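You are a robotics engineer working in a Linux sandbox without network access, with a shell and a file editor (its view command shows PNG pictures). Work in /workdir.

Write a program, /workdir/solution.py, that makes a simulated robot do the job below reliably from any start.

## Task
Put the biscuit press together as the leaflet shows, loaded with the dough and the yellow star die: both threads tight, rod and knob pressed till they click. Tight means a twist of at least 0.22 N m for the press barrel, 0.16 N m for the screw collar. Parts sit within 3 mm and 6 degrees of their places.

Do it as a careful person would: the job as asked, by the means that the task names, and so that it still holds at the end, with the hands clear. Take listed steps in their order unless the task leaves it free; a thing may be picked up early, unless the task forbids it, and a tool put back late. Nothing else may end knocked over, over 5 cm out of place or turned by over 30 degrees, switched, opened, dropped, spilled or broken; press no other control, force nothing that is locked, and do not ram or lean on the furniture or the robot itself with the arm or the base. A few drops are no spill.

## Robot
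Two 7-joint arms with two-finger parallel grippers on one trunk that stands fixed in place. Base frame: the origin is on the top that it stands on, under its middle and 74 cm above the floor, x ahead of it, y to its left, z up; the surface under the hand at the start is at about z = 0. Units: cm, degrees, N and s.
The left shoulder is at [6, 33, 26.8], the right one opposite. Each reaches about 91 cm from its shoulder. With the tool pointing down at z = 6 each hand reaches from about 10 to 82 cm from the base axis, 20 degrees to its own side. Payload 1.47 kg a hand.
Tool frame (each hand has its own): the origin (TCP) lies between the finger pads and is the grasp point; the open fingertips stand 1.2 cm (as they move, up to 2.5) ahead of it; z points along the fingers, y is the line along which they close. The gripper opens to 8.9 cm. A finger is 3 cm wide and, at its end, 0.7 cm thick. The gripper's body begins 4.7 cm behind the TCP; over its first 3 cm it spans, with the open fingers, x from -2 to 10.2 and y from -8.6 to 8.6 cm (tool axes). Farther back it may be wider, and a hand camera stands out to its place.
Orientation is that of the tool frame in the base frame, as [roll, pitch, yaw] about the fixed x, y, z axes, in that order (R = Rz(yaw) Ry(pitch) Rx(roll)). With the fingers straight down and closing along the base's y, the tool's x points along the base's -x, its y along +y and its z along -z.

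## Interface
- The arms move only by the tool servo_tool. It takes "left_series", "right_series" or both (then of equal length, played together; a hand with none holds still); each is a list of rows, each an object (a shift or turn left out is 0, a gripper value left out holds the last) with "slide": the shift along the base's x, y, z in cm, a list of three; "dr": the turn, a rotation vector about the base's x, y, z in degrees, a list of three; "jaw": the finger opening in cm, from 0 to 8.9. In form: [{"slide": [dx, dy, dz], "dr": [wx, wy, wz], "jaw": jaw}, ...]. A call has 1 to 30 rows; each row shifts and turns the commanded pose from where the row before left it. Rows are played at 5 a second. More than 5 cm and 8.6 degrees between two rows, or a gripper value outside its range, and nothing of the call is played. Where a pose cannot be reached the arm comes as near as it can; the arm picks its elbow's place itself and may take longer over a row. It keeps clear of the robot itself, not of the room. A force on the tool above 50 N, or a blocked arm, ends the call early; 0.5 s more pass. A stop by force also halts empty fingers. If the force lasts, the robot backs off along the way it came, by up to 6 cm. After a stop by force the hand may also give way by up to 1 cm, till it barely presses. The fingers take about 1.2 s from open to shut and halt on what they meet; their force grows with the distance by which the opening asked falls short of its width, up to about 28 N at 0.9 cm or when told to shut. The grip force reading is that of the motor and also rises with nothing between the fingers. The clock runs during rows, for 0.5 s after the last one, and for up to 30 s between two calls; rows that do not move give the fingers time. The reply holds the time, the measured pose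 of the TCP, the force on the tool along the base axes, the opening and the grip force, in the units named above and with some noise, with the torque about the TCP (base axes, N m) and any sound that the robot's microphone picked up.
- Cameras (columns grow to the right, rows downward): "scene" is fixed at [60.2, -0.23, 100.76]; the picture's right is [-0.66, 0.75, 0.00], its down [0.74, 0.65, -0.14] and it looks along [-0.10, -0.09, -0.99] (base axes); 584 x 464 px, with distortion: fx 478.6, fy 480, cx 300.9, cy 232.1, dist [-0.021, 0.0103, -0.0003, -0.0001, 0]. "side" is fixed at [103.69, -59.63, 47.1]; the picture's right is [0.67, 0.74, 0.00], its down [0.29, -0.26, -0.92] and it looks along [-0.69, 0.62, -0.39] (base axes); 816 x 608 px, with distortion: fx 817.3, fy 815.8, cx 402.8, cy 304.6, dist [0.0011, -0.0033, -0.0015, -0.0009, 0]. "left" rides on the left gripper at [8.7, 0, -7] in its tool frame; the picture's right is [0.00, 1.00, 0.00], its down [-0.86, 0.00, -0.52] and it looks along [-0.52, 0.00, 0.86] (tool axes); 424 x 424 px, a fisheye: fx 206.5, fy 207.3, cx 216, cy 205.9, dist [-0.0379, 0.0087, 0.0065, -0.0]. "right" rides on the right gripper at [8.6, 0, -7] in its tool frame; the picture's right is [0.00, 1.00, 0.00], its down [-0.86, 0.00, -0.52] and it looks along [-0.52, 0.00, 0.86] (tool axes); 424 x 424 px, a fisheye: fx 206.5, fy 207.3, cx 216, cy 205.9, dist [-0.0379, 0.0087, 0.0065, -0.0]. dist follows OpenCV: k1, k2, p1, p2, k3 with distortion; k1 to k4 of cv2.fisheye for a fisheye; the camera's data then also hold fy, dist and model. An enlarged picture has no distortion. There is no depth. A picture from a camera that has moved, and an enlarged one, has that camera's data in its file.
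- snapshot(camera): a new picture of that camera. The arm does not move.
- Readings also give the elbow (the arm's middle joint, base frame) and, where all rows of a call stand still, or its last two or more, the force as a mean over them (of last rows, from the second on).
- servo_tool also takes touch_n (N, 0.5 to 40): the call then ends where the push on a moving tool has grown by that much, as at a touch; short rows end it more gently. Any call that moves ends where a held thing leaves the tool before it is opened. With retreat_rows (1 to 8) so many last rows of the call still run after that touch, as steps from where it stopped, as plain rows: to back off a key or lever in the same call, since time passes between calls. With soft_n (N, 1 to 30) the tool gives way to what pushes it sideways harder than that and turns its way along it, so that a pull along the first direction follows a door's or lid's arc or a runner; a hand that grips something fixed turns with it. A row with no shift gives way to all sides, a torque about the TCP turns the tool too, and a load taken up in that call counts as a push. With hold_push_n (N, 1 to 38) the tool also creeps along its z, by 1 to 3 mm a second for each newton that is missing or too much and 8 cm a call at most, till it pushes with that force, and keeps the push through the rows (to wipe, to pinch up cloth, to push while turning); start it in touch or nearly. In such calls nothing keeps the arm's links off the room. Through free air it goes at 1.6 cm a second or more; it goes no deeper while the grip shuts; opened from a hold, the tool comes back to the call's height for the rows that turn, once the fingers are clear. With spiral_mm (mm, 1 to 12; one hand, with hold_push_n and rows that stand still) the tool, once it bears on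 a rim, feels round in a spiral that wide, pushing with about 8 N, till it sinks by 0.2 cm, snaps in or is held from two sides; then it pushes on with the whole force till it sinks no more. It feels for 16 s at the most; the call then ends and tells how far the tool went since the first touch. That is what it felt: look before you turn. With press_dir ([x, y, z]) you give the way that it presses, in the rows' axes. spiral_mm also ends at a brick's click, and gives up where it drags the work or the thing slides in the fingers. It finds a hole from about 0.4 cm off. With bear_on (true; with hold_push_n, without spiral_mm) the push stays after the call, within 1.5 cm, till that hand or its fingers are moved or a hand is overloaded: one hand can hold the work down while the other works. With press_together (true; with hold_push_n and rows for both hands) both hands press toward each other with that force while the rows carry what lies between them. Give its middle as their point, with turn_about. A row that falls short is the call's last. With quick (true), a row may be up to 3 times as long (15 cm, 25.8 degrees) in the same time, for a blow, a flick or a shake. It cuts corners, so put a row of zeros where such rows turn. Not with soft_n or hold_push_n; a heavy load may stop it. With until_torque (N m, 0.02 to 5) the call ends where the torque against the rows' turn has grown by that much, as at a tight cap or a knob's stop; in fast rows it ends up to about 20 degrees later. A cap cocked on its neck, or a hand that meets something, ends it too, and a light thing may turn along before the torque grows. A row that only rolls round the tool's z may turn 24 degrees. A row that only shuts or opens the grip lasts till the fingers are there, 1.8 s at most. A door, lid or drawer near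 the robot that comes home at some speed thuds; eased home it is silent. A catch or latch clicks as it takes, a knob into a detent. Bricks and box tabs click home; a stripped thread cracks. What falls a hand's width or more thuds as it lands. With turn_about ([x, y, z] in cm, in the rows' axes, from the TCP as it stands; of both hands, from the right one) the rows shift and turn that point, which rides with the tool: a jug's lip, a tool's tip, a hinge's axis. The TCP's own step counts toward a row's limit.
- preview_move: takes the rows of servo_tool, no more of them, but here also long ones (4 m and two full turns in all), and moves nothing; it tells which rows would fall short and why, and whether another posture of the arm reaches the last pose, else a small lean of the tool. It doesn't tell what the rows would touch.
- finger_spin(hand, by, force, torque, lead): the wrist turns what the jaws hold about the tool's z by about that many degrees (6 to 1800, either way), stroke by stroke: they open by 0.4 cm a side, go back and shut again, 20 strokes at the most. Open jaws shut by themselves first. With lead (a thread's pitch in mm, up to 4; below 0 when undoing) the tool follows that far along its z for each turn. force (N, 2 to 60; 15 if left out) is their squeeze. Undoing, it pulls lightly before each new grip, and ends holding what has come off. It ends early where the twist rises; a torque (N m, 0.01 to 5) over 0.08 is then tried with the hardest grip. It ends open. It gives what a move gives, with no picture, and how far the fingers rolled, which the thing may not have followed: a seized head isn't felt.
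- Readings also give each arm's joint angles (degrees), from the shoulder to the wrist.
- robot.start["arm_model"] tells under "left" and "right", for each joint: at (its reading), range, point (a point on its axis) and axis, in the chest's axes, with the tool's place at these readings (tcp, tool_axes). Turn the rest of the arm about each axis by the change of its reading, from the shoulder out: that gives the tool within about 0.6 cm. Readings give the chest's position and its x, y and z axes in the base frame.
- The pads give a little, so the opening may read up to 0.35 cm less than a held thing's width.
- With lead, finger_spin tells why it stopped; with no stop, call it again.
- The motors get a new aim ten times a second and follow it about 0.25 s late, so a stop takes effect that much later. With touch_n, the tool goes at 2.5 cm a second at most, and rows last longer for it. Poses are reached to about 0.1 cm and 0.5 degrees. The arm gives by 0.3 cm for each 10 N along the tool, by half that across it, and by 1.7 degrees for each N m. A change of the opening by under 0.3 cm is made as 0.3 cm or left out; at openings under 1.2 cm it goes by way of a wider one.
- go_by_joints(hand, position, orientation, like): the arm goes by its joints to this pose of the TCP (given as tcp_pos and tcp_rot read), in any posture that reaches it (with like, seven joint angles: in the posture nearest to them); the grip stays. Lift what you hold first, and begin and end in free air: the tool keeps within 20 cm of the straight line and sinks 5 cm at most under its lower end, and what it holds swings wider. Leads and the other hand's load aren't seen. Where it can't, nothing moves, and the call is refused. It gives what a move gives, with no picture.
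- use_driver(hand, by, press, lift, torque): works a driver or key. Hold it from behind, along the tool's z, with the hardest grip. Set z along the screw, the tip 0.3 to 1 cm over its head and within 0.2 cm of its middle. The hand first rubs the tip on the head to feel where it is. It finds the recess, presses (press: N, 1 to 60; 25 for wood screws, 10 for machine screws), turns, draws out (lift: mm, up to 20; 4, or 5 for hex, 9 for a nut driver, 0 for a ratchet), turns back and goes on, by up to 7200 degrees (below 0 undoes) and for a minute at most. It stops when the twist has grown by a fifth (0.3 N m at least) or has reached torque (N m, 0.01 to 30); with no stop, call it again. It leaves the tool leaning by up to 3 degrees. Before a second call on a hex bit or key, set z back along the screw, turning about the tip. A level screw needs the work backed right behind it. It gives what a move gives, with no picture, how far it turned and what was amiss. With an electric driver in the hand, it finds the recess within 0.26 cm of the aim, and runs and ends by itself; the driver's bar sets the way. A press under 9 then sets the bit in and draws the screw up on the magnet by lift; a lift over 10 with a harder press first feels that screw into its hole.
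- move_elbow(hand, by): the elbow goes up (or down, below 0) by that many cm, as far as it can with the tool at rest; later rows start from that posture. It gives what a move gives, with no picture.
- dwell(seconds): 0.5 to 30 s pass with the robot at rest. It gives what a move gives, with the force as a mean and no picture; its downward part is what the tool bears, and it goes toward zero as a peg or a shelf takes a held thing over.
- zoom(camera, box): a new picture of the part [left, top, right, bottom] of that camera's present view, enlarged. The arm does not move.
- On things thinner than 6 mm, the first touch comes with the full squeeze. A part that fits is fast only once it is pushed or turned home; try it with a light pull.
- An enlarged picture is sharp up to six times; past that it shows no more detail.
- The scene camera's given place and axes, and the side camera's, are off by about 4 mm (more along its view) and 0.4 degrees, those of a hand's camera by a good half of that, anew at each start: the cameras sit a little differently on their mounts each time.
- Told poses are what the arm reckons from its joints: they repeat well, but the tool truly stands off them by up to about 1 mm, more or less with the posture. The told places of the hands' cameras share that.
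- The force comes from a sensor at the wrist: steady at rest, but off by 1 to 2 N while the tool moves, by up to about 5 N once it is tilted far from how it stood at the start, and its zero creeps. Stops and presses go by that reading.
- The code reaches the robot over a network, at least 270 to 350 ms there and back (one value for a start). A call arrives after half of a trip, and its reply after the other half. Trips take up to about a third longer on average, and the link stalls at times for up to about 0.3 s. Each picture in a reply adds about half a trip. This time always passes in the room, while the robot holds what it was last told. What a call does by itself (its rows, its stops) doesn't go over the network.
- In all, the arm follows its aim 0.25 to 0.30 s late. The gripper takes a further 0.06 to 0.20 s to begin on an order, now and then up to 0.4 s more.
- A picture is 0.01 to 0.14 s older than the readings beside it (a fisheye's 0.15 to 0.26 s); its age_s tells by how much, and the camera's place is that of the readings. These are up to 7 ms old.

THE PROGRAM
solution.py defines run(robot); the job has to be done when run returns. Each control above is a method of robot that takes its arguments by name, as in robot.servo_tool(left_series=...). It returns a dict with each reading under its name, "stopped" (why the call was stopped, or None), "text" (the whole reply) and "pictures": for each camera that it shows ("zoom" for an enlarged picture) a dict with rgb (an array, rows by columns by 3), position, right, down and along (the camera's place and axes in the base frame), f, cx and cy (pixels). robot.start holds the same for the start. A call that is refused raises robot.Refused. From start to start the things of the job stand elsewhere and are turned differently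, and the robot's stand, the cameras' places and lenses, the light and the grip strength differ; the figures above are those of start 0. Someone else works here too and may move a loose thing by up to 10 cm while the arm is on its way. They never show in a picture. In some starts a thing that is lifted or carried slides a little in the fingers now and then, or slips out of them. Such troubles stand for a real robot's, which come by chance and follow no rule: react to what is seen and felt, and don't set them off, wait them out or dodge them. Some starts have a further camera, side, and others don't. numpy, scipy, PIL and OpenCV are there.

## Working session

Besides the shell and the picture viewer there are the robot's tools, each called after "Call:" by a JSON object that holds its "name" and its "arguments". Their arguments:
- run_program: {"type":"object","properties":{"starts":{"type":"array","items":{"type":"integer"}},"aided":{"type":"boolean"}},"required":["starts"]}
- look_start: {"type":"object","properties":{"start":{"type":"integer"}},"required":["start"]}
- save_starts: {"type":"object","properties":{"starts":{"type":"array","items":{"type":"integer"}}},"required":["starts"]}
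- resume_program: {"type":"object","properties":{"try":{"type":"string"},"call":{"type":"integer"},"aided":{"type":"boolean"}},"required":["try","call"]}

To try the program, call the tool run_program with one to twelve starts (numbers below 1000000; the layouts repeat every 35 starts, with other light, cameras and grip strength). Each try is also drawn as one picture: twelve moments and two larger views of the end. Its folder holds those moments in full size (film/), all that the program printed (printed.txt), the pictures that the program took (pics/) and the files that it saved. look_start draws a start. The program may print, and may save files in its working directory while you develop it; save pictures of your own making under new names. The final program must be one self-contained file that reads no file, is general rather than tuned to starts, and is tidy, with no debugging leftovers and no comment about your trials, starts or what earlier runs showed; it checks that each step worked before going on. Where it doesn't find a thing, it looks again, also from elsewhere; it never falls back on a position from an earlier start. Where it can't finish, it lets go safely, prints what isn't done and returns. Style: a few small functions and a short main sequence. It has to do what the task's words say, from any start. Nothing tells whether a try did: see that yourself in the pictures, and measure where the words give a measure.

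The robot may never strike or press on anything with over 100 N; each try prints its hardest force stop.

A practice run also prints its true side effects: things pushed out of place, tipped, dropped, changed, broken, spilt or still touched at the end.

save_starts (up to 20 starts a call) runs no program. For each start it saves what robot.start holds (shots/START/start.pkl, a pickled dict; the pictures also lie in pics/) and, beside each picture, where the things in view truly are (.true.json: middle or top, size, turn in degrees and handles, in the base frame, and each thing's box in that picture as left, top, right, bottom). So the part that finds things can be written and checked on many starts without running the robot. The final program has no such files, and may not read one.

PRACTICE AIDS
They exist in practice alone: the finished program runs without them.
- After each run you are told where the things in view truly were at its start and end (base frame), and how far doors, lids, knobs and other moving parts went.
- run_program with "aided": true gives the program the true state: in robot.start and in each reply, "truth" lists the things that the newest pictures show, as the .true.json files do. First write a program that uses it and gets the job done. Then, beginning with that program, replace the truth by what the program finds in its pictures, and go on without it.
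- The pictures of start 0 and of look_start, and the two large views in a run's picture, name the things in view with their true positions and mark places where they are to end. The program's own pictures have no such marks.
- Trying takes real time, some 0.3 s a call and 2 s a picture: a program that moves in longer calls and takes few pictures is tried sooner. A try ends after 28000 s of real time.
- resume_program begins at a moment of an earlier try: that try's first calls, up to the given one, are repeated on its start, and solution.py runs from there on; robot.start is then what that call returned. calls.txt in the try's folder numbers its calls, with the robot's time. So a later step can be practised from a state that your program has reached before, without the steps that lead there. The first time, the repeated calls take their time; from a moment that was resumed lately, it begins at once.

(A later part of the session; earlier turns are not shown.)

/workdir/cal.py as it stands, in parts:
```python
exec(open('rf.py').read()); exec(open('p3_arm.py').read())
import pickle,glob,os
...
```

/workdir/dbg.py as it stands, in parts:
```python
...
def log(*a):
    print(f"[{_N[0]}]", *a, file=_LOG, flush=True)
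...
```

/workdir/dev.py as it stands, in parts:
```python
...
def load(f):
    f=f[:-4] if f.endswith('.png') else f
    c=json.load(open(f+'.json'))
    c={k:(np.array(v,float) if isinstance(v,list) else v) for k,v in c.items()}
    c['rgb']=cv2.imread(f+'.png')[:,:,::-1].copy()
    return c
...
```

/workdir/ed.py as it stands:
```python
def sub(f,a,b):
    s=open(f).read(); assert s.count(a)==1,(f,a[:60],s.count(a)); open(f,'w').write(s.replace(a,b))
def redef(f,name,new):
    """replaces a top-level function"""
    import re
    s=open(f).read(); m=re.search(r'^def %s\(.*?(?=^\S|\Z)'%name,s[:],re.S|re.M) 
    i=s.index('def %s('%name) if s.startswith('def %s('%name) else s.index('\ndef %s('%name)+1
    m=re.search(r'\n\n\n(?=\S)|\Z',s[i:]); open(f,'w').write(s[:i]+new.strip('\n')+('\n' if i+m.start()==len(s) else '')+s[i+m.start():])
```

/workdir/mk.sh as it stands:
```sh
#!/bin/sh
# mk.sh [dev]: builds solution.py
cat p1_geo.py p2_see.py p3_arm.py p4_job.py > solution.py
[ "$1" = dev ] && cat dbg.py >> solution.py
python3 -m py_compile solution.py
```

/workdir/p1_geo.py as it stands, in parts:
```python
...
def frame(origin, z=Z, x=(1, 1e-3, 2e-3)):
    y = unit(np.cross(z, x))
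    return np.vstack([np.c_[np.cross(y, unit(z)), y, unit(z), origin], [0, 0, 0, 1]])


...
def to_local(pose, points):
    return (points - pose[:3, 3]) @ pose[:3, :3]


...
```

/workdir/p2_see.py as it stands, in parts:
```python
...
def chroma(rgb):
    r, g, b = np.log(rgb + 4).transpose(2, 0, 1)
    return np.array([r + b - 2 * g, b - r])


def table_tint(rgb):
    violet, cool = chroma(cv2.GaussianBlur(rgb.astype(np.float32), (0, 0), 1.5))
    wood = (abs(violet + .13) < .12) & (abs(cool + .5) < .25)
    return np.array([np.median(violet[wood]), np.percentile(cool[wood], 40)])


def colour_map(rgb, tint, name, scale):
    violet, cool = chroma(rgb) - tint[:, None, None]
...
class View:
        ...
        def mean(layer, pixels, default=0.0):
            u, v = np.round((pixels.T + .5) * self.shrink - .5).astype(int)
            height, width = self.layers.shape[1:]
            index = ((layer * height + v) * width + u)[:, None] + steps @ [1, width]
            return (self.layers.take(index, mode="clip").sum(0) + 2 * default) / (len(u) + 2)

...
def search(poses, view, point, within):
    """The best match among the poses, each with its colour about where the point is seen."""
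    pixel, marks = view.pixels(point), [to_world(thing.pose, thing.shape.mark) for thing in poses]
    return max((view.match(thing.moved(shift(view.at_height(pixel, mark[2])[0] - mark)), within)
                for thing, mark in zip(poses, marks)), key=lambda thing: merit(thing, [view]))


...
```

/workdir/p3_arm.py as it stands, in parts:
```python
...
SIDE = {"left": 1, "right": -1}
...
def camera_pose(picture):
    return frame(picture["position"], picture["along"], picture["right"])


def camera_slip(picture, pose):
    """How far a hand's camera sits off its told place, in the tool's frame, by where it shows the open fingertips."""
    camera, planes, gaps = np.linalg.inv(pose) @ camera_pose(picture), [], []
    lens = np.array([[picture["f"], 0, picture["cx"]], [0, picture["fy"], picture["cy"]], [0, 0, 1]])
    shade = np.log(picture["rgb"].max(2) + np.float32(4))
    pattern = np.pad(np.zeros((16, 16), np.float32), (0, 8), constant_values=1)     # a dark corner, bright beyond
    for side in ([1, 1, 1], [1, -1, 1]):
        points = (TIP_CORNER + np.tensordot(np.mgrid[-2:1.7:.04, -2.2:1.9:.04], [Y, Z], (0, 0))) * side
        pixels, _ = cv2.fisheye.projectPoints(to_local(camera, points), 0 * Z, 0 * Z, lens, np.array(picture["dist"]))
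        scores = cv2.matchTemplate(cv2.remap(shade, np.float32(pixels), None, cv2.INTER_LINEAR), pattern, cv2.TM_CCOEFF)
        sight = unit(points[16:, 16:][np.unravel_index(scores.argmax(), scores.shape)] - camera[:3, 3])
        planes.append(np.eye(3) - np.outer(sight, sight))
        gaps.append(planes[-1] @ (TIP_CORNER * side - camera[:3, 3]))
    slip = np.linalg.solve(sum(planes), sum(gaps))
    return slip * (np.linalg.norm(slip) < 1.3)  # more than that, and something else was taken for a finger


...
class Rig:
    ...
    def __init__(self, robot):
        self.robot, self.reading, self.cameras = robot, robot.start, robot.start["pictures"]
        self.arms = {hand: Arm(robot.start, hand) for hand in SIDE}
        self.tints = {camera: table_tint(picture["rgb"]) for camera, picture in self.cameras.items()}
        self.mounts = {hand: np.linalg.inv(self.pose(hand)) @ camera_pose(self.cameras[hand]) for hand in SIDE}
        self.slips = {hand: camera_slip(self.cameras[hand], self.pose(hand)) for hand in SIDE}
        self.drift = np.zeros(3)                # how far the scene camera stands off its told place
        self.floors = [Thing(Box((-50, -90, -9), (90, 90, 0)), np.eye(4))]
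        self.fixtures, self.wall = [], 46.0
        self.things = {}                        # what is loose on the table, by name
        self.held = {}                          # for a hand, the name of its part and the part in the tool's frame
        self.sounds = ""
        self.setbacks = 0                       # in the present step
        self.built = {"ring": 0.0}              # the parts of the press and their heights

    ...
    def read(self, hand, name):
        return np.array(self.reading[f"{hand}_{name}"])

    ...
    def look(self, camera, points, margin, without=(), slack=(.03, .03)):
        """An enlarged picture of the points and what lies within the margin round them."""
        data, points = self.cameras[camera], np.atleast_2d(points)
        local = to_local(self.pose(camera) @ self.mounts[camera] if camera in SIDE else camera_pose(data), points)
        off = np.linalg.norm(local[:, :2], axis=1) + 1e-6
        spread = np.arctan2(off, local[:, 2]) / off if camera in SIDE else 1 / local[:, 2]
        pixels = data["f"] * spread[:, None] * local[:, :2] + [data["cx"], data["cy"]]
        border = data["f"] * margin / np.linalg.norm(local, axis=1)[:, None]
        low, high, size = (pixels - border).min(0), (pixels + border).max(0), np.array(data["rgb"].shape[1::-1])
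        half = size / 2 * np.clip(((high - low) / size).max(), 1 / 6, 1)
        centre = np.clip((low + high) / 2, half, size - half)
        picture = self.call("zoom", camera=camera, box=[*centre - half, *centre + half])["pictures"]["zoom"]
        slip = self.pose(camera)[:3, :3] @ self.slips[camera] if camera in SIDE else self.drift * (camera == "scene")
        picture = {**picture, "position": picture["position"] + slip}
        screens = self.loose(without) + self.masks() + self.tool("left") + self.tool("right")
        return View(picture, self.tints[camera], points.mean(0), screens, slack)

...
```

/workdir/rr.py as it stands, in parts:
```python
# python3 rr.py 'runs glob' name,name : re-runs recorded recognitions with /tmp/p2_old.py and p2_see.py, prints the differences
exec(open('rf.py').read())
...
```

View /workdir/v/a.jpg

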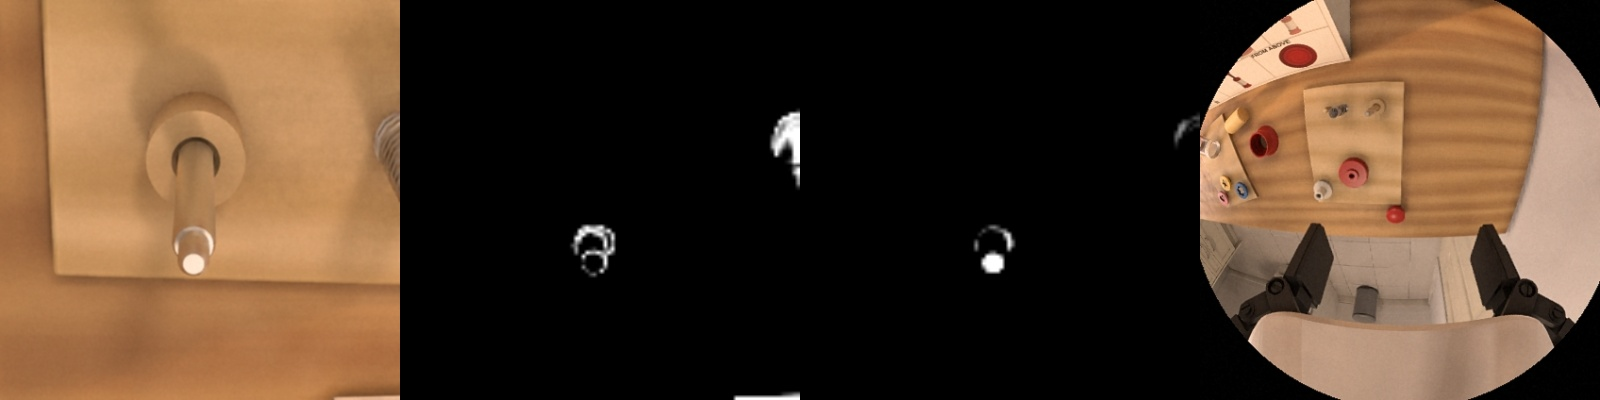

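```bash
cd /workdir && cat dev.py | head -40; cat > /tmp/c.py <<'E'
exec(open('rf.py').read())
import glob,json
run='055_start254'
def proj(p,P):
    cam=camera_pose(p); L=to_local(cam,np.array(P,float))
    if 'dist' in p and len(p['dist'])==4:
        K=np.array([[p['f'],0,p['cx']],[0,p['fy'],p['cy']],[0,0,1]])
        return cv2.fisheye.projectPoints(L[None],0*Z,0*Z,K,np.array(p['dist']))[0][0],L[:,2]
    return p['f']*L[:,:2]/L[:,2:]+[p['cx'],p['cy']],L[:,2]
pts=dict(board=[43,25,1],table=[34,24,0],table2=[45,34,0],leaf=[26,12,3.5])
zs=sorted(glob.glob(f'runs/{run}/pics/*_zoom.png'),key=lambda f:int(f.split('/')[-1].split('_')[0]))
calls=[(int(l.split()[0]),l) for l in open(f'runs/{run}/calls.txt') if 'zoom' in l]
items=[(0,c,f'runs/{run}/pics/000_{c}.png') for c in ('left','scene')]+[(n,'scene' if load(f)['position'][2]>80 else 'left' if 'left' in l else 'hand?',f) for (n,l),f in zip(calls,zs)]
for n,c,f in items:
    if n>365: break
    p=load(f); u,d=proj(p,list(pts.values())); rgb=cv2.GaussianBlur(p['rgb'].astype(np.float32),(0,0),2); C=chroma(rgb); out=''
    o=glob.glob(f'runs/{run}/o{n:03d}_*.jpg'); c=o[0].split('_')[-1][:-4] if o else c
    for k,(a,b),z in zip(pts,u.astype(int),d):
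        if z>0 and 0<=a<C.shape[2] and 0<=b<C.shape[1]: out+=f' {k} {C[:,b,a]} {rgb[b,a,1]:.0f}'
    if out and c!='right': print(n,c,out)
E
python3 - < /tmp/c.py
```

```text
import json,cv2,numpy as np,glob,pickle
def load(f):
    f=f[:-4] if f.endswith('.png') else f
    c=json.load(open(f+'.json'))
    c={k:(np.array(v,float) if isinstance(v,list) else v) for k,v in c.items()}
    c['rgb']=cv2.imread(f+'.png')[:,:,::-1].copy()
    return c
def truth_of(s):
    d={}
    for f in glob.glob(f'shots/{s}/pics/*.true.json'):
        for t in json.load(open(f))['things']: d[t['name']]=t
    return d
def start_of(s): return pickle.load(open(f'shots/{s}/start.pkl','rb'))
def survey(s):
    D=pickle.load(open(f'runs/012_start{s}/survey.pkl','rb'))
    for d in D: d['pic']['rgb']=cv2.imdecode(d['pic']['rgb'],1)
    return D
SURV=[0,1,2,4,6,8,9,12,13,16,18,19]
0 left  board [-0.13 -0.75] 131 table [-0.11 -0.76] 119 table2 [-0.12 -0.88] 112 leaf [-0.01 -0.41] 204
0 scene  board [-0.2  -0.66] 122 table [-0.11 -0.42] 138 table2 [-0.18 -0.71] 117 leaf [-0.08 -0.23] 221
5 scene  board [-0.2  -0.64] 126 table [-0.09 -0.43] 131 table2 [-0.18 -0.72] 117 leaf [-0.07 -0.23] 221
6 scene  board [-0.21 -0.64] 127 table [-0.09 -0.43] 131 table2 [-0.19 -0.71] 118 leaf [-0.08 -0.23] 220
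12 scene  board [-0.19 -0.67] 112 table2 [-0.18 -0.72] 115
17 scene  table [-0.05 -0.24] 158
61 scene  board [-0.19 -0.64] 126 table [-0.09 -0.42] 132 table2 [-0.19 -0.72] 117 leaf [-0.08 -0.23] 222
65 scene  board [-0.18 -0.68] 111 table2 [-0.18 -0.72] 116
95 left  table [ 0.01 -0.46] 56 leaf [ 0.9  -1.36] 38
111 scene  board [-0.2  -0.63] 127 table [-0.1  -0.43] 129 table2 [-0.18 -0.73] 117 leaf [-0.08 -0.23] 222
224 scene  board [-0.19 -0.63] 126 table [-0.09 -0.42] 131 table2 [-0.18 -0.71] 118 leaf [-0.08 -0.23] 222
259 left  table [-0.14 -0.79] 120 leaf [ 0.58 -1.25] 55
262 left  table [-0.14 -0.79] 126 leaf [ 0.78 -1.35] 48
277 scene  board [-0.2  -0.63] 126 table [-0.09 -0.42] 132 table2 [-0.19 -0.71] 118 leaf [-0.07 -0.23] 221
294 left  leaf [ 0.01 -0.45] 19
297 left  leaf [ 0.07 -0.43] 21
310 scene  board [-0.2  -0.63] 126 table [-0.09 -0.43] 131 table2 [-0.17 -0.72] 117 leaf [-0.07 -0.23] 222
312 scene  board [-0.19 -0.68] 112 table [-0.07 -0.28] 146 table2 [-0.18 -0.72] 116 leaf [-0.08 -0.23] 221
313 scene  board [-0.19 -0.68] 111 table [-0.06 -0.25] 154 table2 [-0.18 -0.72] 115 leaf [-0.08 -0.23] 220
315 scene  board [-0.16 -0.66] 110 table2 [-0.19 -0.73] 115
318 left  table [-0.08 -0.83] 96
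323 scene  board [-0.2  -0.63] 126 table [-0.09 -0.42] 131 table2 [-0.18 -0.71] 118 leaf [-0.07 -0.22] 221
325 scene  board [-0.18 -0.68] 112 table [-0.06 -0.27] 153 table2 [-0.17 -0.72] 115 leaf [-0.08 -0.23] 221
327 scene  board [-0.18 -0.67] 113 table [-0.05 -0.27] 152 table2 [-0.18 -0.72] 116 leaf [-0.08 -0.23] 220
328 scene  board [-0.18 -0.67] 111 table2 [-0.18 -0.71] 116
331 left  table [-0.08 -0.83] 94
336 scene  board [-0.2  -0.63] 127 table [-0.09 -0.43] 130 table2 [-0.17 -0.72] 116 leaf [-0.08 -0.23] 221
339 hand?  board [-0.14 -0.73] 140 table [-0.1  -0.77] 113 table2 [-0.1  -0.87] 112 leaf [-0.02 -0.4 ] 210
340 left  board [-0.14 -0.73] 137 table [-0.1  -0.78] 105 leaf [-0.01 -0.41] 200
342 hand?  board [-0.13 -0.73] 142 table2 [-0.09 -0.86] 119
343 left  board [-0.14 -0.73] 138 table [-0.12 -0.74] 131 leaf [-0.01 -0.41] 198
345 hand?  board [-0.15 -0.75] 145 table [-0.12 -0.73] 137 table2 [-0.1  -0.89] 112
346 left  board [-0.16 -0.76] 134 table [-0.14 -0.75] 121 table2 [-0.11 -0.91] 103 leaf [-0.01 -0.44] 188
348 hand?  board [-0.15 -0.76] 137 table [-0.06 -0.72] 106 leaf [-0.02 -0.41] 201
349 left  board [-0.16 -0.75] 141 table [-0.06 -0.74] 110 table2 [-0.1 -0.9] 108 leaf [-0.01 -0.41] 205
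362 scene  board [-0.21 -0.63] 126 table [-0.08 -0.43] 130 table2 [-0.18 -0.71] 118 leaf [-0.07 -0.23] 221
364 scene  table [-0.05 -0.25] 157 table2 [-0.18 -0.72] 115
365 scene  board [-0.18 -0.67] 112 table [-0.06 -0.28] 151 table2 [-0.18 -0.72] 116 leaf [-0.07 -0.23] 220
```

```bash
cd /workdir && cat > tt.py <<'E'
exec(open('rf.py').read())
import glob,re
def starts():
    S={}
    for f in sorted(glob.glob('runs/*_start*/pics/000_scene.png'))+sorted(glob.glob('shots/*/pics/000_scene.png')):
        d=f[:-len('/pics/000_scene.png')]; m=re.search(r'(\d+)$',d)
        if m and 'from' not in d and 'resum' not in d: S[int(m[1])]=d
    return dict(sorted(S.items()))
def pix(p,P,fish):
    local=to_local(camera_pose(p),P); off=np.linalg.norm(local[:,:2],axis=1)+1e-6
    spread=np.arctan2(off,local[:,2])/off if fish else 1/local[:,2]
    return p['f']*spread[:,None]*local[:,:2]+[p['cx'],p['cy']]
def samples(p,fish):
    P=np.array([*product(range(32,62),range(-44,45),[0])],float); u=pix(p,P,fish)
    ok=((u>0)&(u<np.array(p['rgb'].shape[1::-1])-1)).all(1); u=u[ok].astype(int)
    return chroma(cv2.GaussianBlur(p['rgb'].astype(np.float32),(0,0),1.5))[:,u[:,1],u[:,0]]
E
cat > /tmp/c.py <<'E'
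exec(open('tt.py').read())
S=starts(); print(len(S), set(d.split('/')[1][:3] for d in S.values()))
rows=[]
for s,d in S.items():
    for c in ('scene','left','right'):
        p=load(f'{d}/pics/000_{c}.png')
        if c!='scene' and p['position'][2]<25: continue
        old=table_tint(p['rgb']); q=samples(p,c!='scene')
        rows.append((s,c,*old,np.median(q[0]),*np.percentile(q[1],[20,30,40,50])))
pickle.dump(rows,open('/tmp/rows.pkl','wb'))
for c in ('scene','left','right'):
    R=np.array([r[2:] for r in rows if r[1]==c]); s=np.array([r[0] for r in rows if r[1]==c])
    print(c,'old violet',np.percentile(R[:,0],[0,5,50,95,100]),'old cool',np.percentile(R[:,1],[0,5,50,95,100]))
    print('   dviolet',np.percentile(R[:,2]-R[:,0],[0,5,50,95,100]))
    for k,pc in enumerate((20,30,40,50)): print('   dcool',pc,np.percentile(R[:,3+k]-R[:,1],[0,5,25,50,75,95,100]))
    d=R[:,4]-R[:,1]; print('   worst',[(int(s[i]),round(R[i,1],2),round(d[i],2)) for i in [*np.argsort(d)[:5],*np.argsort(d)[-4:]]])
E
python3 - < /tmp/c.py 2>&1 | sed 's/np.float64//g'
```

```text
70 {'109', '15', '78', '055', '11', '39', '0', '054', '118', '12', '22', '2', '6', '71', '9', '254', '5', '74', '77', '16', '141', '7', '4', '053', '8', '051', '23', '20', '24', '36', '106', '21', '18', '119', '84', '14', '19', '3', '1', '10', '13', '17', '83', '144'}
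scene old violet [-0.21 -0.17 -0.14 -0.1  -0.08] old cool [-0.7  -0.67 -0.57 -0.48 -0.44]
   dviolet [-0.01 -0.    0.    0.01  0.01]
   dcool 20 [-0.08 -0.04 -0.02 -0.01 -0.01 -0.01 -0.01]
   dcool 30 [-0.05 -0.01 -0.    0.    0.01  0.01  0.02]
   dcool 40 [-0.04  0.    0.01  0.02  0.02  0.03  0.04]
   dcool 50 [-0.02  0.02  0.03  0.03  0.04  0.07  0.08]
   worst [(83, (-0.7), (-0.05)), (213, (-0.62), (-0.05)), (254, (-0.66), (-0.02)), (84, (-0.56), (-0.02)), (219, (-0.58), (-0.01)), (39, (-0.53), (0.01)), (193, (-0.49), (0.01)), (250, (-0.53), (0.02)), (22, (-0.59), (0.02))]
left old violet [-0.18 -0.17 -0.13 -0.09 -0.05] old cool [-0.69 -0.67 -0.58 -0.47 -0.4 ]
   dviolet [-0.04 -0.01  0.    0.01  0.02]
   dcool 20 [-0.22 -0.03 -0.02 -0.02 -0.01 -0.    0.  ]
   dcool 30 [-0.2  -0.01 -0.01 -0.    0.01  0.01  0.03]
   dcool 40 [-0.18 -0.    0.01  0.01  0.02  0.03  0.05]
   dcool 50 [-0.15  0.01  0.02  0.03  0.05  0.07  0.11]
   worst [(254, (-0.65), (-0.2)), (219, (-0.45), (-0.04)), (213, (-0.58), (-0.02)), (188, (-0.62), (-0.01)), (7, (-0.5), (-0.01)), (1, (-0.63), (0.01)), (19, (-0.59), (0.01)), (222, (-0.63), (0.02)), (8, (-0.57), (0.03))]
right old violet [-0.19 -0.18 -0.13 -0.09 -0.09] old cool [-0.66 -0.64 -0.57 -0.49 -0.44]
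   dviolet [-0.02 -0.01 -0.    0.    0.  ]
   dcool 20 [-0.1  -0.07 -0.04 -0.04 -0.03 -0.03 -0.03]
   dcool 30 [-0.08 -0.04 -0.02 -0.02 -0.02 -0.01 -0.01]
   dcool 40 [-0.05 -0.02 -0.01 -0.    0.    0.01  0.03]
   dcool 50 [-0.03  0.01  0.01  0.02  0.02  0.03  0.05]
   worst [(17, (-0.65), (-0.08)), (219, (-0.64), (-0.07)), (213, (-0.56), (-0.05)), (58, (-0.63), (-0.05)), (210, (-0.57), (-0.03)), (218, (-0.59), (-0.01)), (197, (-0.56), (-0.01)), (8, (-0.56), (-0.01)), (74, (-0.55), (-0.01))]
```

```bash
cd /workdir && cat > /tmp/c.py <<'E'
from ed import *
sub('p2_see.py','''def table_tint(rgb):
    violet, cool = chroma(cv2.GaussianBlur(rgb.astype(np.float32), (0, 0), 1.5))
    wood = (abs(violet + .13) < .12) & (abs(cool + .5) < .25)
    return np.array([np.median(violet[wood]), np.percentile(cool[wood], 40)])


''','')
sub('p3_arm.py','''def camera_slip(picture, pose):''','''def plain_pixels(picture, local):
    """Where a picture that is not enlarged shows points that are given in its camera's frame."""
    off = np.linalg.norm(local[:, :2], axis=1) + 1e-6
    spread = np.arctan2(off, local[:, 2]) / off if picture.get("model") == "fisheye" else 1 / local[:, 2]
    return picture["f"] * spread[:, None] * local[:, :2] + [picture["cx"], picture["cy"]]


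def table_tint(picture):
    """The table's colour as this camera shows it; the boards and whatever else covers it are mostly cooler."""
    points = np.array([*product(range(32, 62), range(-44, 45), [0])])
    pixels = plain_pixels(picture, to_local(camera_pose(picture), points)).astype(int)
    u, v = pixels[((pixels >= 0) & (pixels < picture["rgb"].shape[1::-1])).all(1)].T
    violet, cool = chroma(cv2.GaussianBlur(picture["rgb"].astype(np.float32), (0, 0), 1.5))[:, v, u]
    return np.array([np.median(violet), np.percentile(cool, 33)])


def camera_slip(picture, pose):''')
sub('p3_arm.py','table_tint(picture["rgb"]) for','table_tint(picture) for')
sub('p3_arm.py','''        off = np.linalg.norm(local[:, :2], axis=1) + 1e-6
        spread = np.arctan2(off, local[:, 2]) / off if camera in SIDE else 1 / local[:, 2]
        pixels = data["f"] * spread[:, None] * local[:, :2] + [data["cx"], data["cy"]]
        border = data["f"] * margin / np.linalg.norm(local, axis=1)[:, None]
''','''        pixels, border = plain_pixels(data, local), data["f"] * margin / np.linalg.norm(local, axis=1)[:, None]
''')
import pickle
s=pickle.load(open('shots/254/start.pkl','rb'))
for c,p in s['pictures'].items(): print(c,{k:v for k,v in p.items() if k in('model','dist')})
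E
python3 - < /tmp/c.py; df -h /workdir | tail -1
```

```text
scene {'dist': array([-0.021 ,  0.0103, -0.0003, -0.0001,  0.    ]), 'model': 'radial'}
right {'dist': array([-0.0379,  0.0087,  0.0065, -0.    ]), 'model': 'fisheye'}
left {'dist': array([-0.0379,  0.0087,  0.0065, -0.    ]), 'model': 'fisheye'}
side {'dist': array([ 0.0011, -0.0033, -0.0015, -0.0009,  0.    ]), 'model': 'radial'}
/dev/vda        252G  4.2G   77G   6% /
```

Call:
{"name": "save_starts", "arguments": {"starts": [350,351,352,353,354,355,356,357,358,359,360,361,362,363,364,365,366,367,368,369]}}

```text
shots/350: start.pkl, pics/000_scene.true.json, pics/000_right.true.json, pics/000_left.true.json, pics/000_side.true.json
shots/351: start.pkl, pics/000_scene.true.json, pics/000_right.true.json, pics/000_left.true.json, pics/000_side.true.json
shots/352: start.pkl, pics/000_scene.true.json, pics/000_right.true.json, pics/000_left.true.json, pics/000_side.true.json
shots/353: start.pkl, pics/000_scene.true.json, pics/000_right.true.json, pics/000_left.true.json, pics/000_side.true.json
shots/354: start.pkl, pics/000_scene.true.json, pics/000_right.true.json, pics/000_left.true.json, pics/000_side.true.json
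shots/355: start.pkl, pics/000_scene.true.json, pics/000_right.true.json, pics/000_left.true.json, pics/000_side.true.json
shots/356: start.pkl, pics/000_scene.true.json, pics/000_right.true.json, pics/000_left.true.json, pics/000_side.true.json
shots/357: start.pkl, pics/000_scene.true.json, pics/000_right.true.json, pics/000_left.true.json, pics/000_side.true.json
shots/358: start.pkl, pics/000_scene.true.json, pics/000_right.true.json, pics/000_left.true.json, pics/000_side.true.json
shots/359: start.pkl, pics/000_scene.true.json, pics/000_right.true.json, pics/000_left.true.json, pics/000_side.true.json
shots/360: start.pkl, pics/000_scene.true.json, pics/000_right.true.json, pics/000_left.true.json, pics/000_side.true.json
shots/361: start.pkl, pics/000_scene.true.json, pics/000_right.true.json, pics/000_left.true.json, pics/000_side.true.json
shots/362: start.pkl, pics/000_scene.true.json, pics/000_right.true.json, pics/000_left.true.json, pics/000_side.true.json
shots/363: start.pkl, pics/000_scene.true.json, pics/000_right.true.json, pics/000_left.true.json, pics/000_side.true.json
shots/364: start.pkl, pics/000_scene.true.json, pics/000_right.true.json, pics/000_left.true.json, pics/000_side.true.json
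shots/365: start.pkl, pics/000_scene.true.json, pics/000_right.true.json, pics/000_left.true.json, pics/000_side.true.json
shots/366: start.pkl, pics/000_scene.true.json, pics/000_right.true.json, pics/000_left.true.json, pics/000_side.true.json
shots/367: start.pkl, pics/000_scene.true.json, pics/000_right.true.json, pics/000_left.true.json, pics/000_side.true.json
shots/368: start.pkl, pics/000_scene.true.json, pics/000_right.true.json, pics/000_left.true.json, pics/000_side.true.json
shots/369: start.pkl, pics/000_scene.true.json, pics/000_right.true.json, pics/000_left.true.json, pics/000_side.true.json
```

Call:
{"name": "save_starts", "arguments": {"starts": [370,371,372,373,374,385,386,387,388,389,390,391,392,393,394,395,396,397,398,399]}}

```text
shots/370: start.pkl, pics/000_scene.true.json, pics/000_right.true.json, pics/000_left.true.json, pics/000_side.true.json
shots/371: start.pkl, pics/000_scene.true.json, pics/000_right.true.json, pics/000_left.true.json, pics/000_side.true.json
shots/372: start.pkl, pics/000_scene.true.json, pics/000_right.true.json, pics/000_left.true.json, pics/000_side.true.json
shots/373: start.pkl, pics/000_scene.true.json, pics/000_right.true.json, pics/000_left.true.json, pics/000_side.true.json
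shots/374: start.pkl, pics/000_scene.true.json, pics/000_right.true.json, pics/000_left.true.json, pics/000_side.true.json
shots/385: start.pkl, pics/000_scene.true.json, pics/000_right.true.json, pics/000_left.true.json, pics/000_side.true.json
shots/386: start.pkl, pics/000_scene.true.json, pics/000_right.true.json, pics/000_left.true.json, pics/000_side.true.json
shots/387: start.pkl, pics/000_scene.true.json, pics/000_right.true.json, pics/000_left.true.json, pics/000_side.true.json
shots/388: start.pkl, pics/000_scene.true.json, pics/000_right.true.json, pics/000_left.true.json, pics/000_side.true.json
shots/389: start.pkl, pics/000_scene.true.json, pics/000_right.true.json, pics/000_left.true.json, pics/000_side.true.json
shots/390: start.pkl, pics/000_scene.true.json, pics/000_right.true.json, pics/000_left.true.json, pics/000_side.true.json
shots/391: start.pkl, pics/000_scene.true.json, pics/000_right.true.json, pics/000_left.true.json, pics/000_side.true.json
shots/392: start.pkl, pics/000_scene.true.json, pics/000_right.true.json, pics/000_left.true.json, pics/000_side.true.json
shots/393: start.pkl, pics/000_scene.true.json, pics/000_right.true.json, pics/000_left.true.json, pics/000_side.true.json
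shots/394: start.pkl, pics/000_scene.true.json, pics/000_right.true.json, pics/000_left.true.json, pics/000_side.true.json
shots/395: start.pkl, pics/000_scene.true.json, pics/000_right.true.json, pics/000_left.true.json, pics/000_side.true.json
shots/396: start.pkl, pics/000_scene.true.json, pics/000_right.true.json, pics/000_left.true.json, pics/000_side.true.json
shots/397: start.pkl, pics/000_scene.true.json, pics/000_right.true.json, pics/000_left.true.json, pics/000_side.true.json
shots/398: start.pkl, pics/000_scene.true.json, pics/000_right.true.json, pics/000_left.true.json, pics/000_side.true.json
shots/399: start.pkl, pics/000_scene.true.json, pics/000_right.true.json, pics/000_left.true.json, pics/000_side.true.json
```

Call:
{"name": "save_starts", "arguments": {"starts": [400,401,402,403,404,405,406,407,408,409,420,421,422,423,424,425,426,427,428,429]}}

```text
shots/400: start.pkl, pics/000_scene.true.json, pics/000_right.true.json, pics/000_left.true.json, pics/000_side.true.json
shots/401: start.pkl, pics/000_scene.true.json, pics/000_right.true.json, pics/000_left.true.json, pics/000_side.true.json
shots/402: start.pkl, pics/000_scene.true.json, pics/000_right.true.json, pics/000_left.true.json, pics/000_side.true.json
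shots/403: start.pkl, pics/000_scene.true.json, pics/000_right.true.json, pics/000_left.true.json, pics/000_side.true.json
shots/404: start.pkl, pics/000_scene.true.json, pics/000_right.true.json, pics/000_left.true.json, pics/000_side.true.json
shots/405: start.pkl, pics/000_scene.true.json, pics/000_right.true.json, pics/000_left.true.json, pics/000_side.true.json
shots/406: start.pkl, pics/000_scene.true.json, pics/000_right.true.json, pics/000_left.true.json, pics/000_side.true.json
shots/407: start.pkl, pics/000_scene.true.json, pics/000_right.true.json, pics/000_left.true.json, pics/000_side.true.json
shots/408: start.pkl, pics/000_scene.true.json, pics/000_right.true.json, pics/000_left.true.json, pics/000_side.true.json
shots/409: start.pkl, pics/000_scene.true.json, pics/000_right.true.json, pics/000_left.true.json, pics/000_side.true.json
shots/420: start.pkl, pics/000_scene.true.json, pics/000_right.true.json, pics/000_left.true.json, pics/000_side.true.json
shots/421: start.pkl, pics/000_scene.true.json, pics/000_right.true.json, pics/000_left.true.json, pics/000_side.true.json
shots/422: start.pkl, pics/000_scene.true.json, pics/000_right.true.json, pics/000_left.true.json, pics/000_side.true.json
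shots/423: start.pkl, pics/000_scene.true.json, pics/000_right.true.json, pics/000_left.true.json, pics/000_side.true.json
shots/424: start.pkl, pics/000_scene.true.json, pics/000_right.true.json, pics/000_left.true.json, pics/000_side.true.json
shots/425: start.pkl, pics/000_scene.true.json, pics/000_right.true.json, pics/000_left.true.json, pics/000_side.true.json
shots/426: start.pkl, pics/000_scene.true.json, pics/000_right.true.json, pics/000_left.true.json, pics/000_side.true.json
shots/427: start.pkl, pics/000_scene.true.json, pics/000_right.true.json, pics/000_left.true.json, pics/000_side.true.json
shots/428: start.pkl, pics/000_scene.true.json, pics/000_right.true.json, pics/000_left.true.json, pics/000_side.true.json
shots/429: start.pkl, pics/000_scene.true.json, pics/000_right.true.json, pics/000_left.true.json, pics/000_side.true.json
```

Call:
{"name": "save_starts", "arguments": {"starts": [430,431,432,433,434,435,436,437,438,439,440,441,442,443,444,455,456,457,458,459]}}

```text
shots/430: start.pkl, pics/000_scene.true.json, pics/000_right.true.json, pics/000_left.true.json, pics/000_side.true.json
shots/431: start.pkl, pics/000_scene.true.json, pics/000_right.true.json, pics/000_left.true.json, pics/000_side.true.json
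shots/432: start.pkl, pics/000_scene.true.json, pics/000_right.true.json, pics/000_left.true.json, pics/000_side.true.json
shots/433: start.pkl, pics/000_scene.true.json, pics/000_right.true.json, pics/000_left.true.json, pics/000_side.true.json
shots/434: start.pkl, pics/000_scene.true.json, pics/000_right.true.json, pics/000_left.true.json, pics/000_side.true.json
shots/435: start.pkl, pics/000_scene.true.json, pics/000_right.true.json, pics/000_left.true.json, pics/000_side.true.json
shots/436: start.pkl, pics/000_scene.true.json, pics/000_right.true.json, pics/000_left.true.json, pics/000_side.true.json
shots/437: start.pkl, pics/000_scene.true.json, pics/000_right.true.json, pics/000_left.true.json, pics/000_side.true.json
shots/438: start.pkl, pics/000_scene.true.json, pics/000_right.true.json, pics/000_left.true.json, pics/000_side.true.json
shots/439: start.pkl, pics/000_scene.true.json, pics/000_right.true.json, pics/000_left.true.json, pics/000_side.true.json
shots/440: start.pkl, pics/000_scene.true.json, pics/000_right.true.json, pics/000_left.true.json, pics/000_side.true.json
shots/441: start.pkl, pics/000_scene.true.json, pics/000_right.true.json, pics/000_left.true.json, pics/000_side.true.json
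shots/442: start.pkl, pics/000_scene.true.json, pics/000_right.true.json, pics/000_left.true.json, pics/000_side.true.json
shots/443: start.pkl, pics/000_scene.true.json, pics/000_right.true.json, pics/000_left.true.json, pics/000_side.true.json
shots/444: start.pkl, pics/000_scene.true.json, pics/000_right.true.json, pics/000_left.true.json, pics/000_side.true.json
shots/455: start.pkl, pics/000_scene.true.json, pics/000_right.true.json, pics/000_left.true.json, pics/000_side.true.json
shots/456: start.pkl, pics/000_scene.true.json, pics/000_right.true.json, pics/000_left.true.json, pics/000_side.true.json
shots/457: start.pkl, pics/000_scene.true.json, pics/000_right.true.json, pics/000_left.true.json, pics/000_side.true.json
shots/458: start.pkl, pics/000_scene.true.json, pics/000_right.true.json, pics/000_left.true.json, pics/000_side.true.json
shots/459: start.pkl, pics/000_scene.true.json, pics/000_right.true.json, pics/000_left.true.json, pics/000_side.true.json
```

Call:
{"name": "save_starts", "arguments": {"starts": [460,461,462,463,464,465,466,467,468,469,470,471,472,473,474,475,476,477,478,479]}}

```text
shots/460: start.pkl, pics/000_scene.true.json, pics/000_right.true.json, pics/000_left.true.json, pics/000_side.true.json
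shots/461: start.pkl, pics/000_scene.true.json, pics/000_right.true.json, pics/000_left.true.json, pics/000_side.true.json
shots/462: start.pkl, pics/000_scene.true.json, pics/000_right.true.json, pics/000_left.true.json, pics/000_side.true.json
shots/463: start.pkl, pics/000_scene.true.json, pics/000_right.true.json, pics/000_left.true.json, pics/000_side.true.json
shots/464: start.pkl, pics/000_scene.true.json, pics/000_right.true.json, pics/000_left.true.json, pics/000_side.true.json
shots/465: start.pkl, pics/000_scene.true.json, pics/000_right.true.json, pics/000_left.true.json, pics/000_side.true.json
shots/466: start.pkl, pics/000_scene.true.json, pics/000_right.true.json, pics/000_left.true.json, pics/000_side.true.json
shots/467: start.pkl, pics/000_scene.true.json, pics/000_right.true.json, pics/000_left.true.json, pics/000_side.true.json
shots/468: start.pkl, pics/000_scene.true.json, pics/000_right.true.json, pics/000_left.true.json, pics/000_side.true.json
shots/469: start.pkl, pics/000_scene.true.json, pics/000_right.true.json, pics/000_left.true.json, pics/000_side.true.json
shots/470: start.pkl, pics/000_scene.true.json, pics/000_right.true.json, pics/000_left.true.json, pics/000_side.true.json
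shots/471: start.pkl, pics/000_scene.true.json, pics/000_right.true.json, pics/000_left.true.json, pics/000_side.true.json
shots/472: start.pkl, pics/000_scene.true.json, pics/000_right.true.json, pics/000_left.true.json, pics/000_side.true.json
shots/473: start.pkl, pics/000_scene.true.json, pics/000_right.true.json, pics/000_left.true.json, pics/000_side.true.json
shots/474: start.pkl, pics/000_scene.true.json, pics/000_right.true.json, pics/000_left.true.json, pics/000_side.true.json
shots/475: start.pkl, pics/000_scene.true.json, pics/000_right.true.json, pics/000_left.true.json, pics/000_side.true.json
shots/476: start.pkl, pics/000_scene.true.json, pics/000_right.true.json, pics/000_left.true.json, pics/000_side.true.json
shots/477: start.pkl, pics/000_scene.true.json, pics/000_right.true.json, pics/000_left.true.json, pics/000_side.true.json
shots/478: start.pkl, pics/000_scene.true.json, pics/000_right.true.json, pics/000_left.true.json, pics/000_side.true.json
shots/479: start.pkl, pics/000_scene.true.json, pics/000_right.true.json, pics/000_left.true.json, pics/000_side.true.json
```

```bash
cd /workdir && cat > /tmp/c.py <<'E'
exec(open('tt.py').read())
S=starts(); rows={}
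for s,d in S.items():
    for c in ('scene','left','right'):
        p=load(f'{d}/pics/000_{c}.png'); t=table_tint(p)
        P=np.array([*product(range(32,62),range(-44,45),[0])],float); u=pix(p,P,c!='scene')
        u=u[((u>0)&(u<np.array(p['rgb'].shape[1::-1])-1)).all(1)].astype(int)
        rgb=p['rgb'].astype(np.float32); px=rgb[u[:,1],u[:,0]]; q=samples(p,c!='scene')
        noise=np.median(abs(np.log(rgb+4)-cv2.GaussianBlur(np.log(rgb+4),(0,0),1))[u[:,1],u[:,0]])
        rows[s,c]=dict(violet=t[0],cool=t[1],red=np.median(px[:,0]),clip=(px[:,0]>250).mean(),spread=np.percentile(q[1],60)-np.percentile(q[1],10),noise=noise*10)
pickle.dump(rows,open('/tmp/rows.pkl','wb'))
for k in ('violet','cool','red','clip','spread','noise'):
    o=sorted(rows,key=lambda r:rows[r][k]); f=lambda r:f"{r[0]}{r[1][0]}:{rows[r][k]:.2f}"
    print(k,'median',f(o[len(o)//2]),'\n  low',*map(f,o[:8]),'\n  high',*map(f,o[-12:]))
E
python3 - < /tmp/c.py 2>&1
```

```text
violet median 403r:-0.13 
  low 222s:-0.21 359r:-0.20 355r:-0.20 20r:-0.20 373l:-0.19 20s:-0.19 141s:-0.19 11r:-0.19 
  high 15r:-0.08 354s:-0.08 15l:-0.08 399s:-0.08 443r:-0.08 406l:-0.08 16l:-0.08 423l:-0.08 196s:-0.08 458s:-0.07 438l:-0.07 2l:-0.07
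cool median 366l:-0.58 
  low 254l:-0.84 476s:-0.80 400l:-0.75 83s:-0.75 405r:-0.75 466r:-0.74 476r:-0.74 471l:-0.74 
  high 386s:-0.44 431l:-0.44 9s:-0.43 407r:-0.43 363r:-0.43 351l:-0.43 193l:-0.43 444r:-0.42 407l:-0.41 74l:-0.39 462s:-0.39 458l:-0.25
red median 197s:173.00 
  low 0s:122.00 188s:129.00 176s:134.00 364s:136.00 401r:139.00 462r:139.00 427s:140.00 9r:141.00 
  high 21l:211.00 465l:226.00 478s:226.00 478r:226.00 405l:227.00 429s:228.00 222l:229.00 406l:231.00 436r:238.00 193s:253.00 367l:254.00 458l:255.00
clip median 428r:0.00 
  low 0s:0.00 0l:0.00 1l:0.00 2s:0.00 2l:0.00 2r:0.00 3s:0.00 3l:0.00 
  high 442l:0.12 478s:0.21 405l:0.21 222l:0.22 478r:0.23 465l:0.23 429s:0.25 406l:0.28 436r:0.32 193s:0.54 367l:0.63 458l:0.81
spread median 470s:0.12 
  low 24l:0.07 373s:0.07 8s:0.07 441s:0.08 352s:0.08 477s:0.08 443s:0.08 141s:0.08 
  high 477l:0.18 469l:0.18 74r:0.19 84l:0.19 373l:0.19 197l:0.19 428l:0.19 463l:0.20 250s:0.20 458l:0.20 372l:0.21 74s:0.24
noise median 430r:0.07 
  low 193s:0.03 441s:0.04 458l:0.04 466s:0.04 367l:0.04 404s:0.04 351s:0.05 465l:0.05 
  high 353l:0.12 5l:0.13 59l:0.13 469l:0.13 9r:0.13 215l:0.13 479l:0.13 421l:0.13 396l:0.13 218l:0.14 119l:0.14 216l:0.14
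```

```bash
cd /workdir && cat > /tmp/c.py <<'E'
import cv2,numpy as np
L=['458 left','367 left','436 right','406 left','476 scene','429 scene','372 left','400 left']
ims=[]
for a in L:
    s,c=a.split(); i=cv2.resize(cv2.imread(f'shots/{s}/pics/000_{c}.png'),(400,400)); cv2.putText(i,a,(4,16),0,.55,(0,255,0),2); ims.append(i)
cv2.imwrite('v/a.jpg',np.vstack([np.hstack(ims[:4]),np.hstack(ims[4:])]))
E
python3 - < /tmp/c.py; sh mk.sh dev
```

```text
(no output)
```

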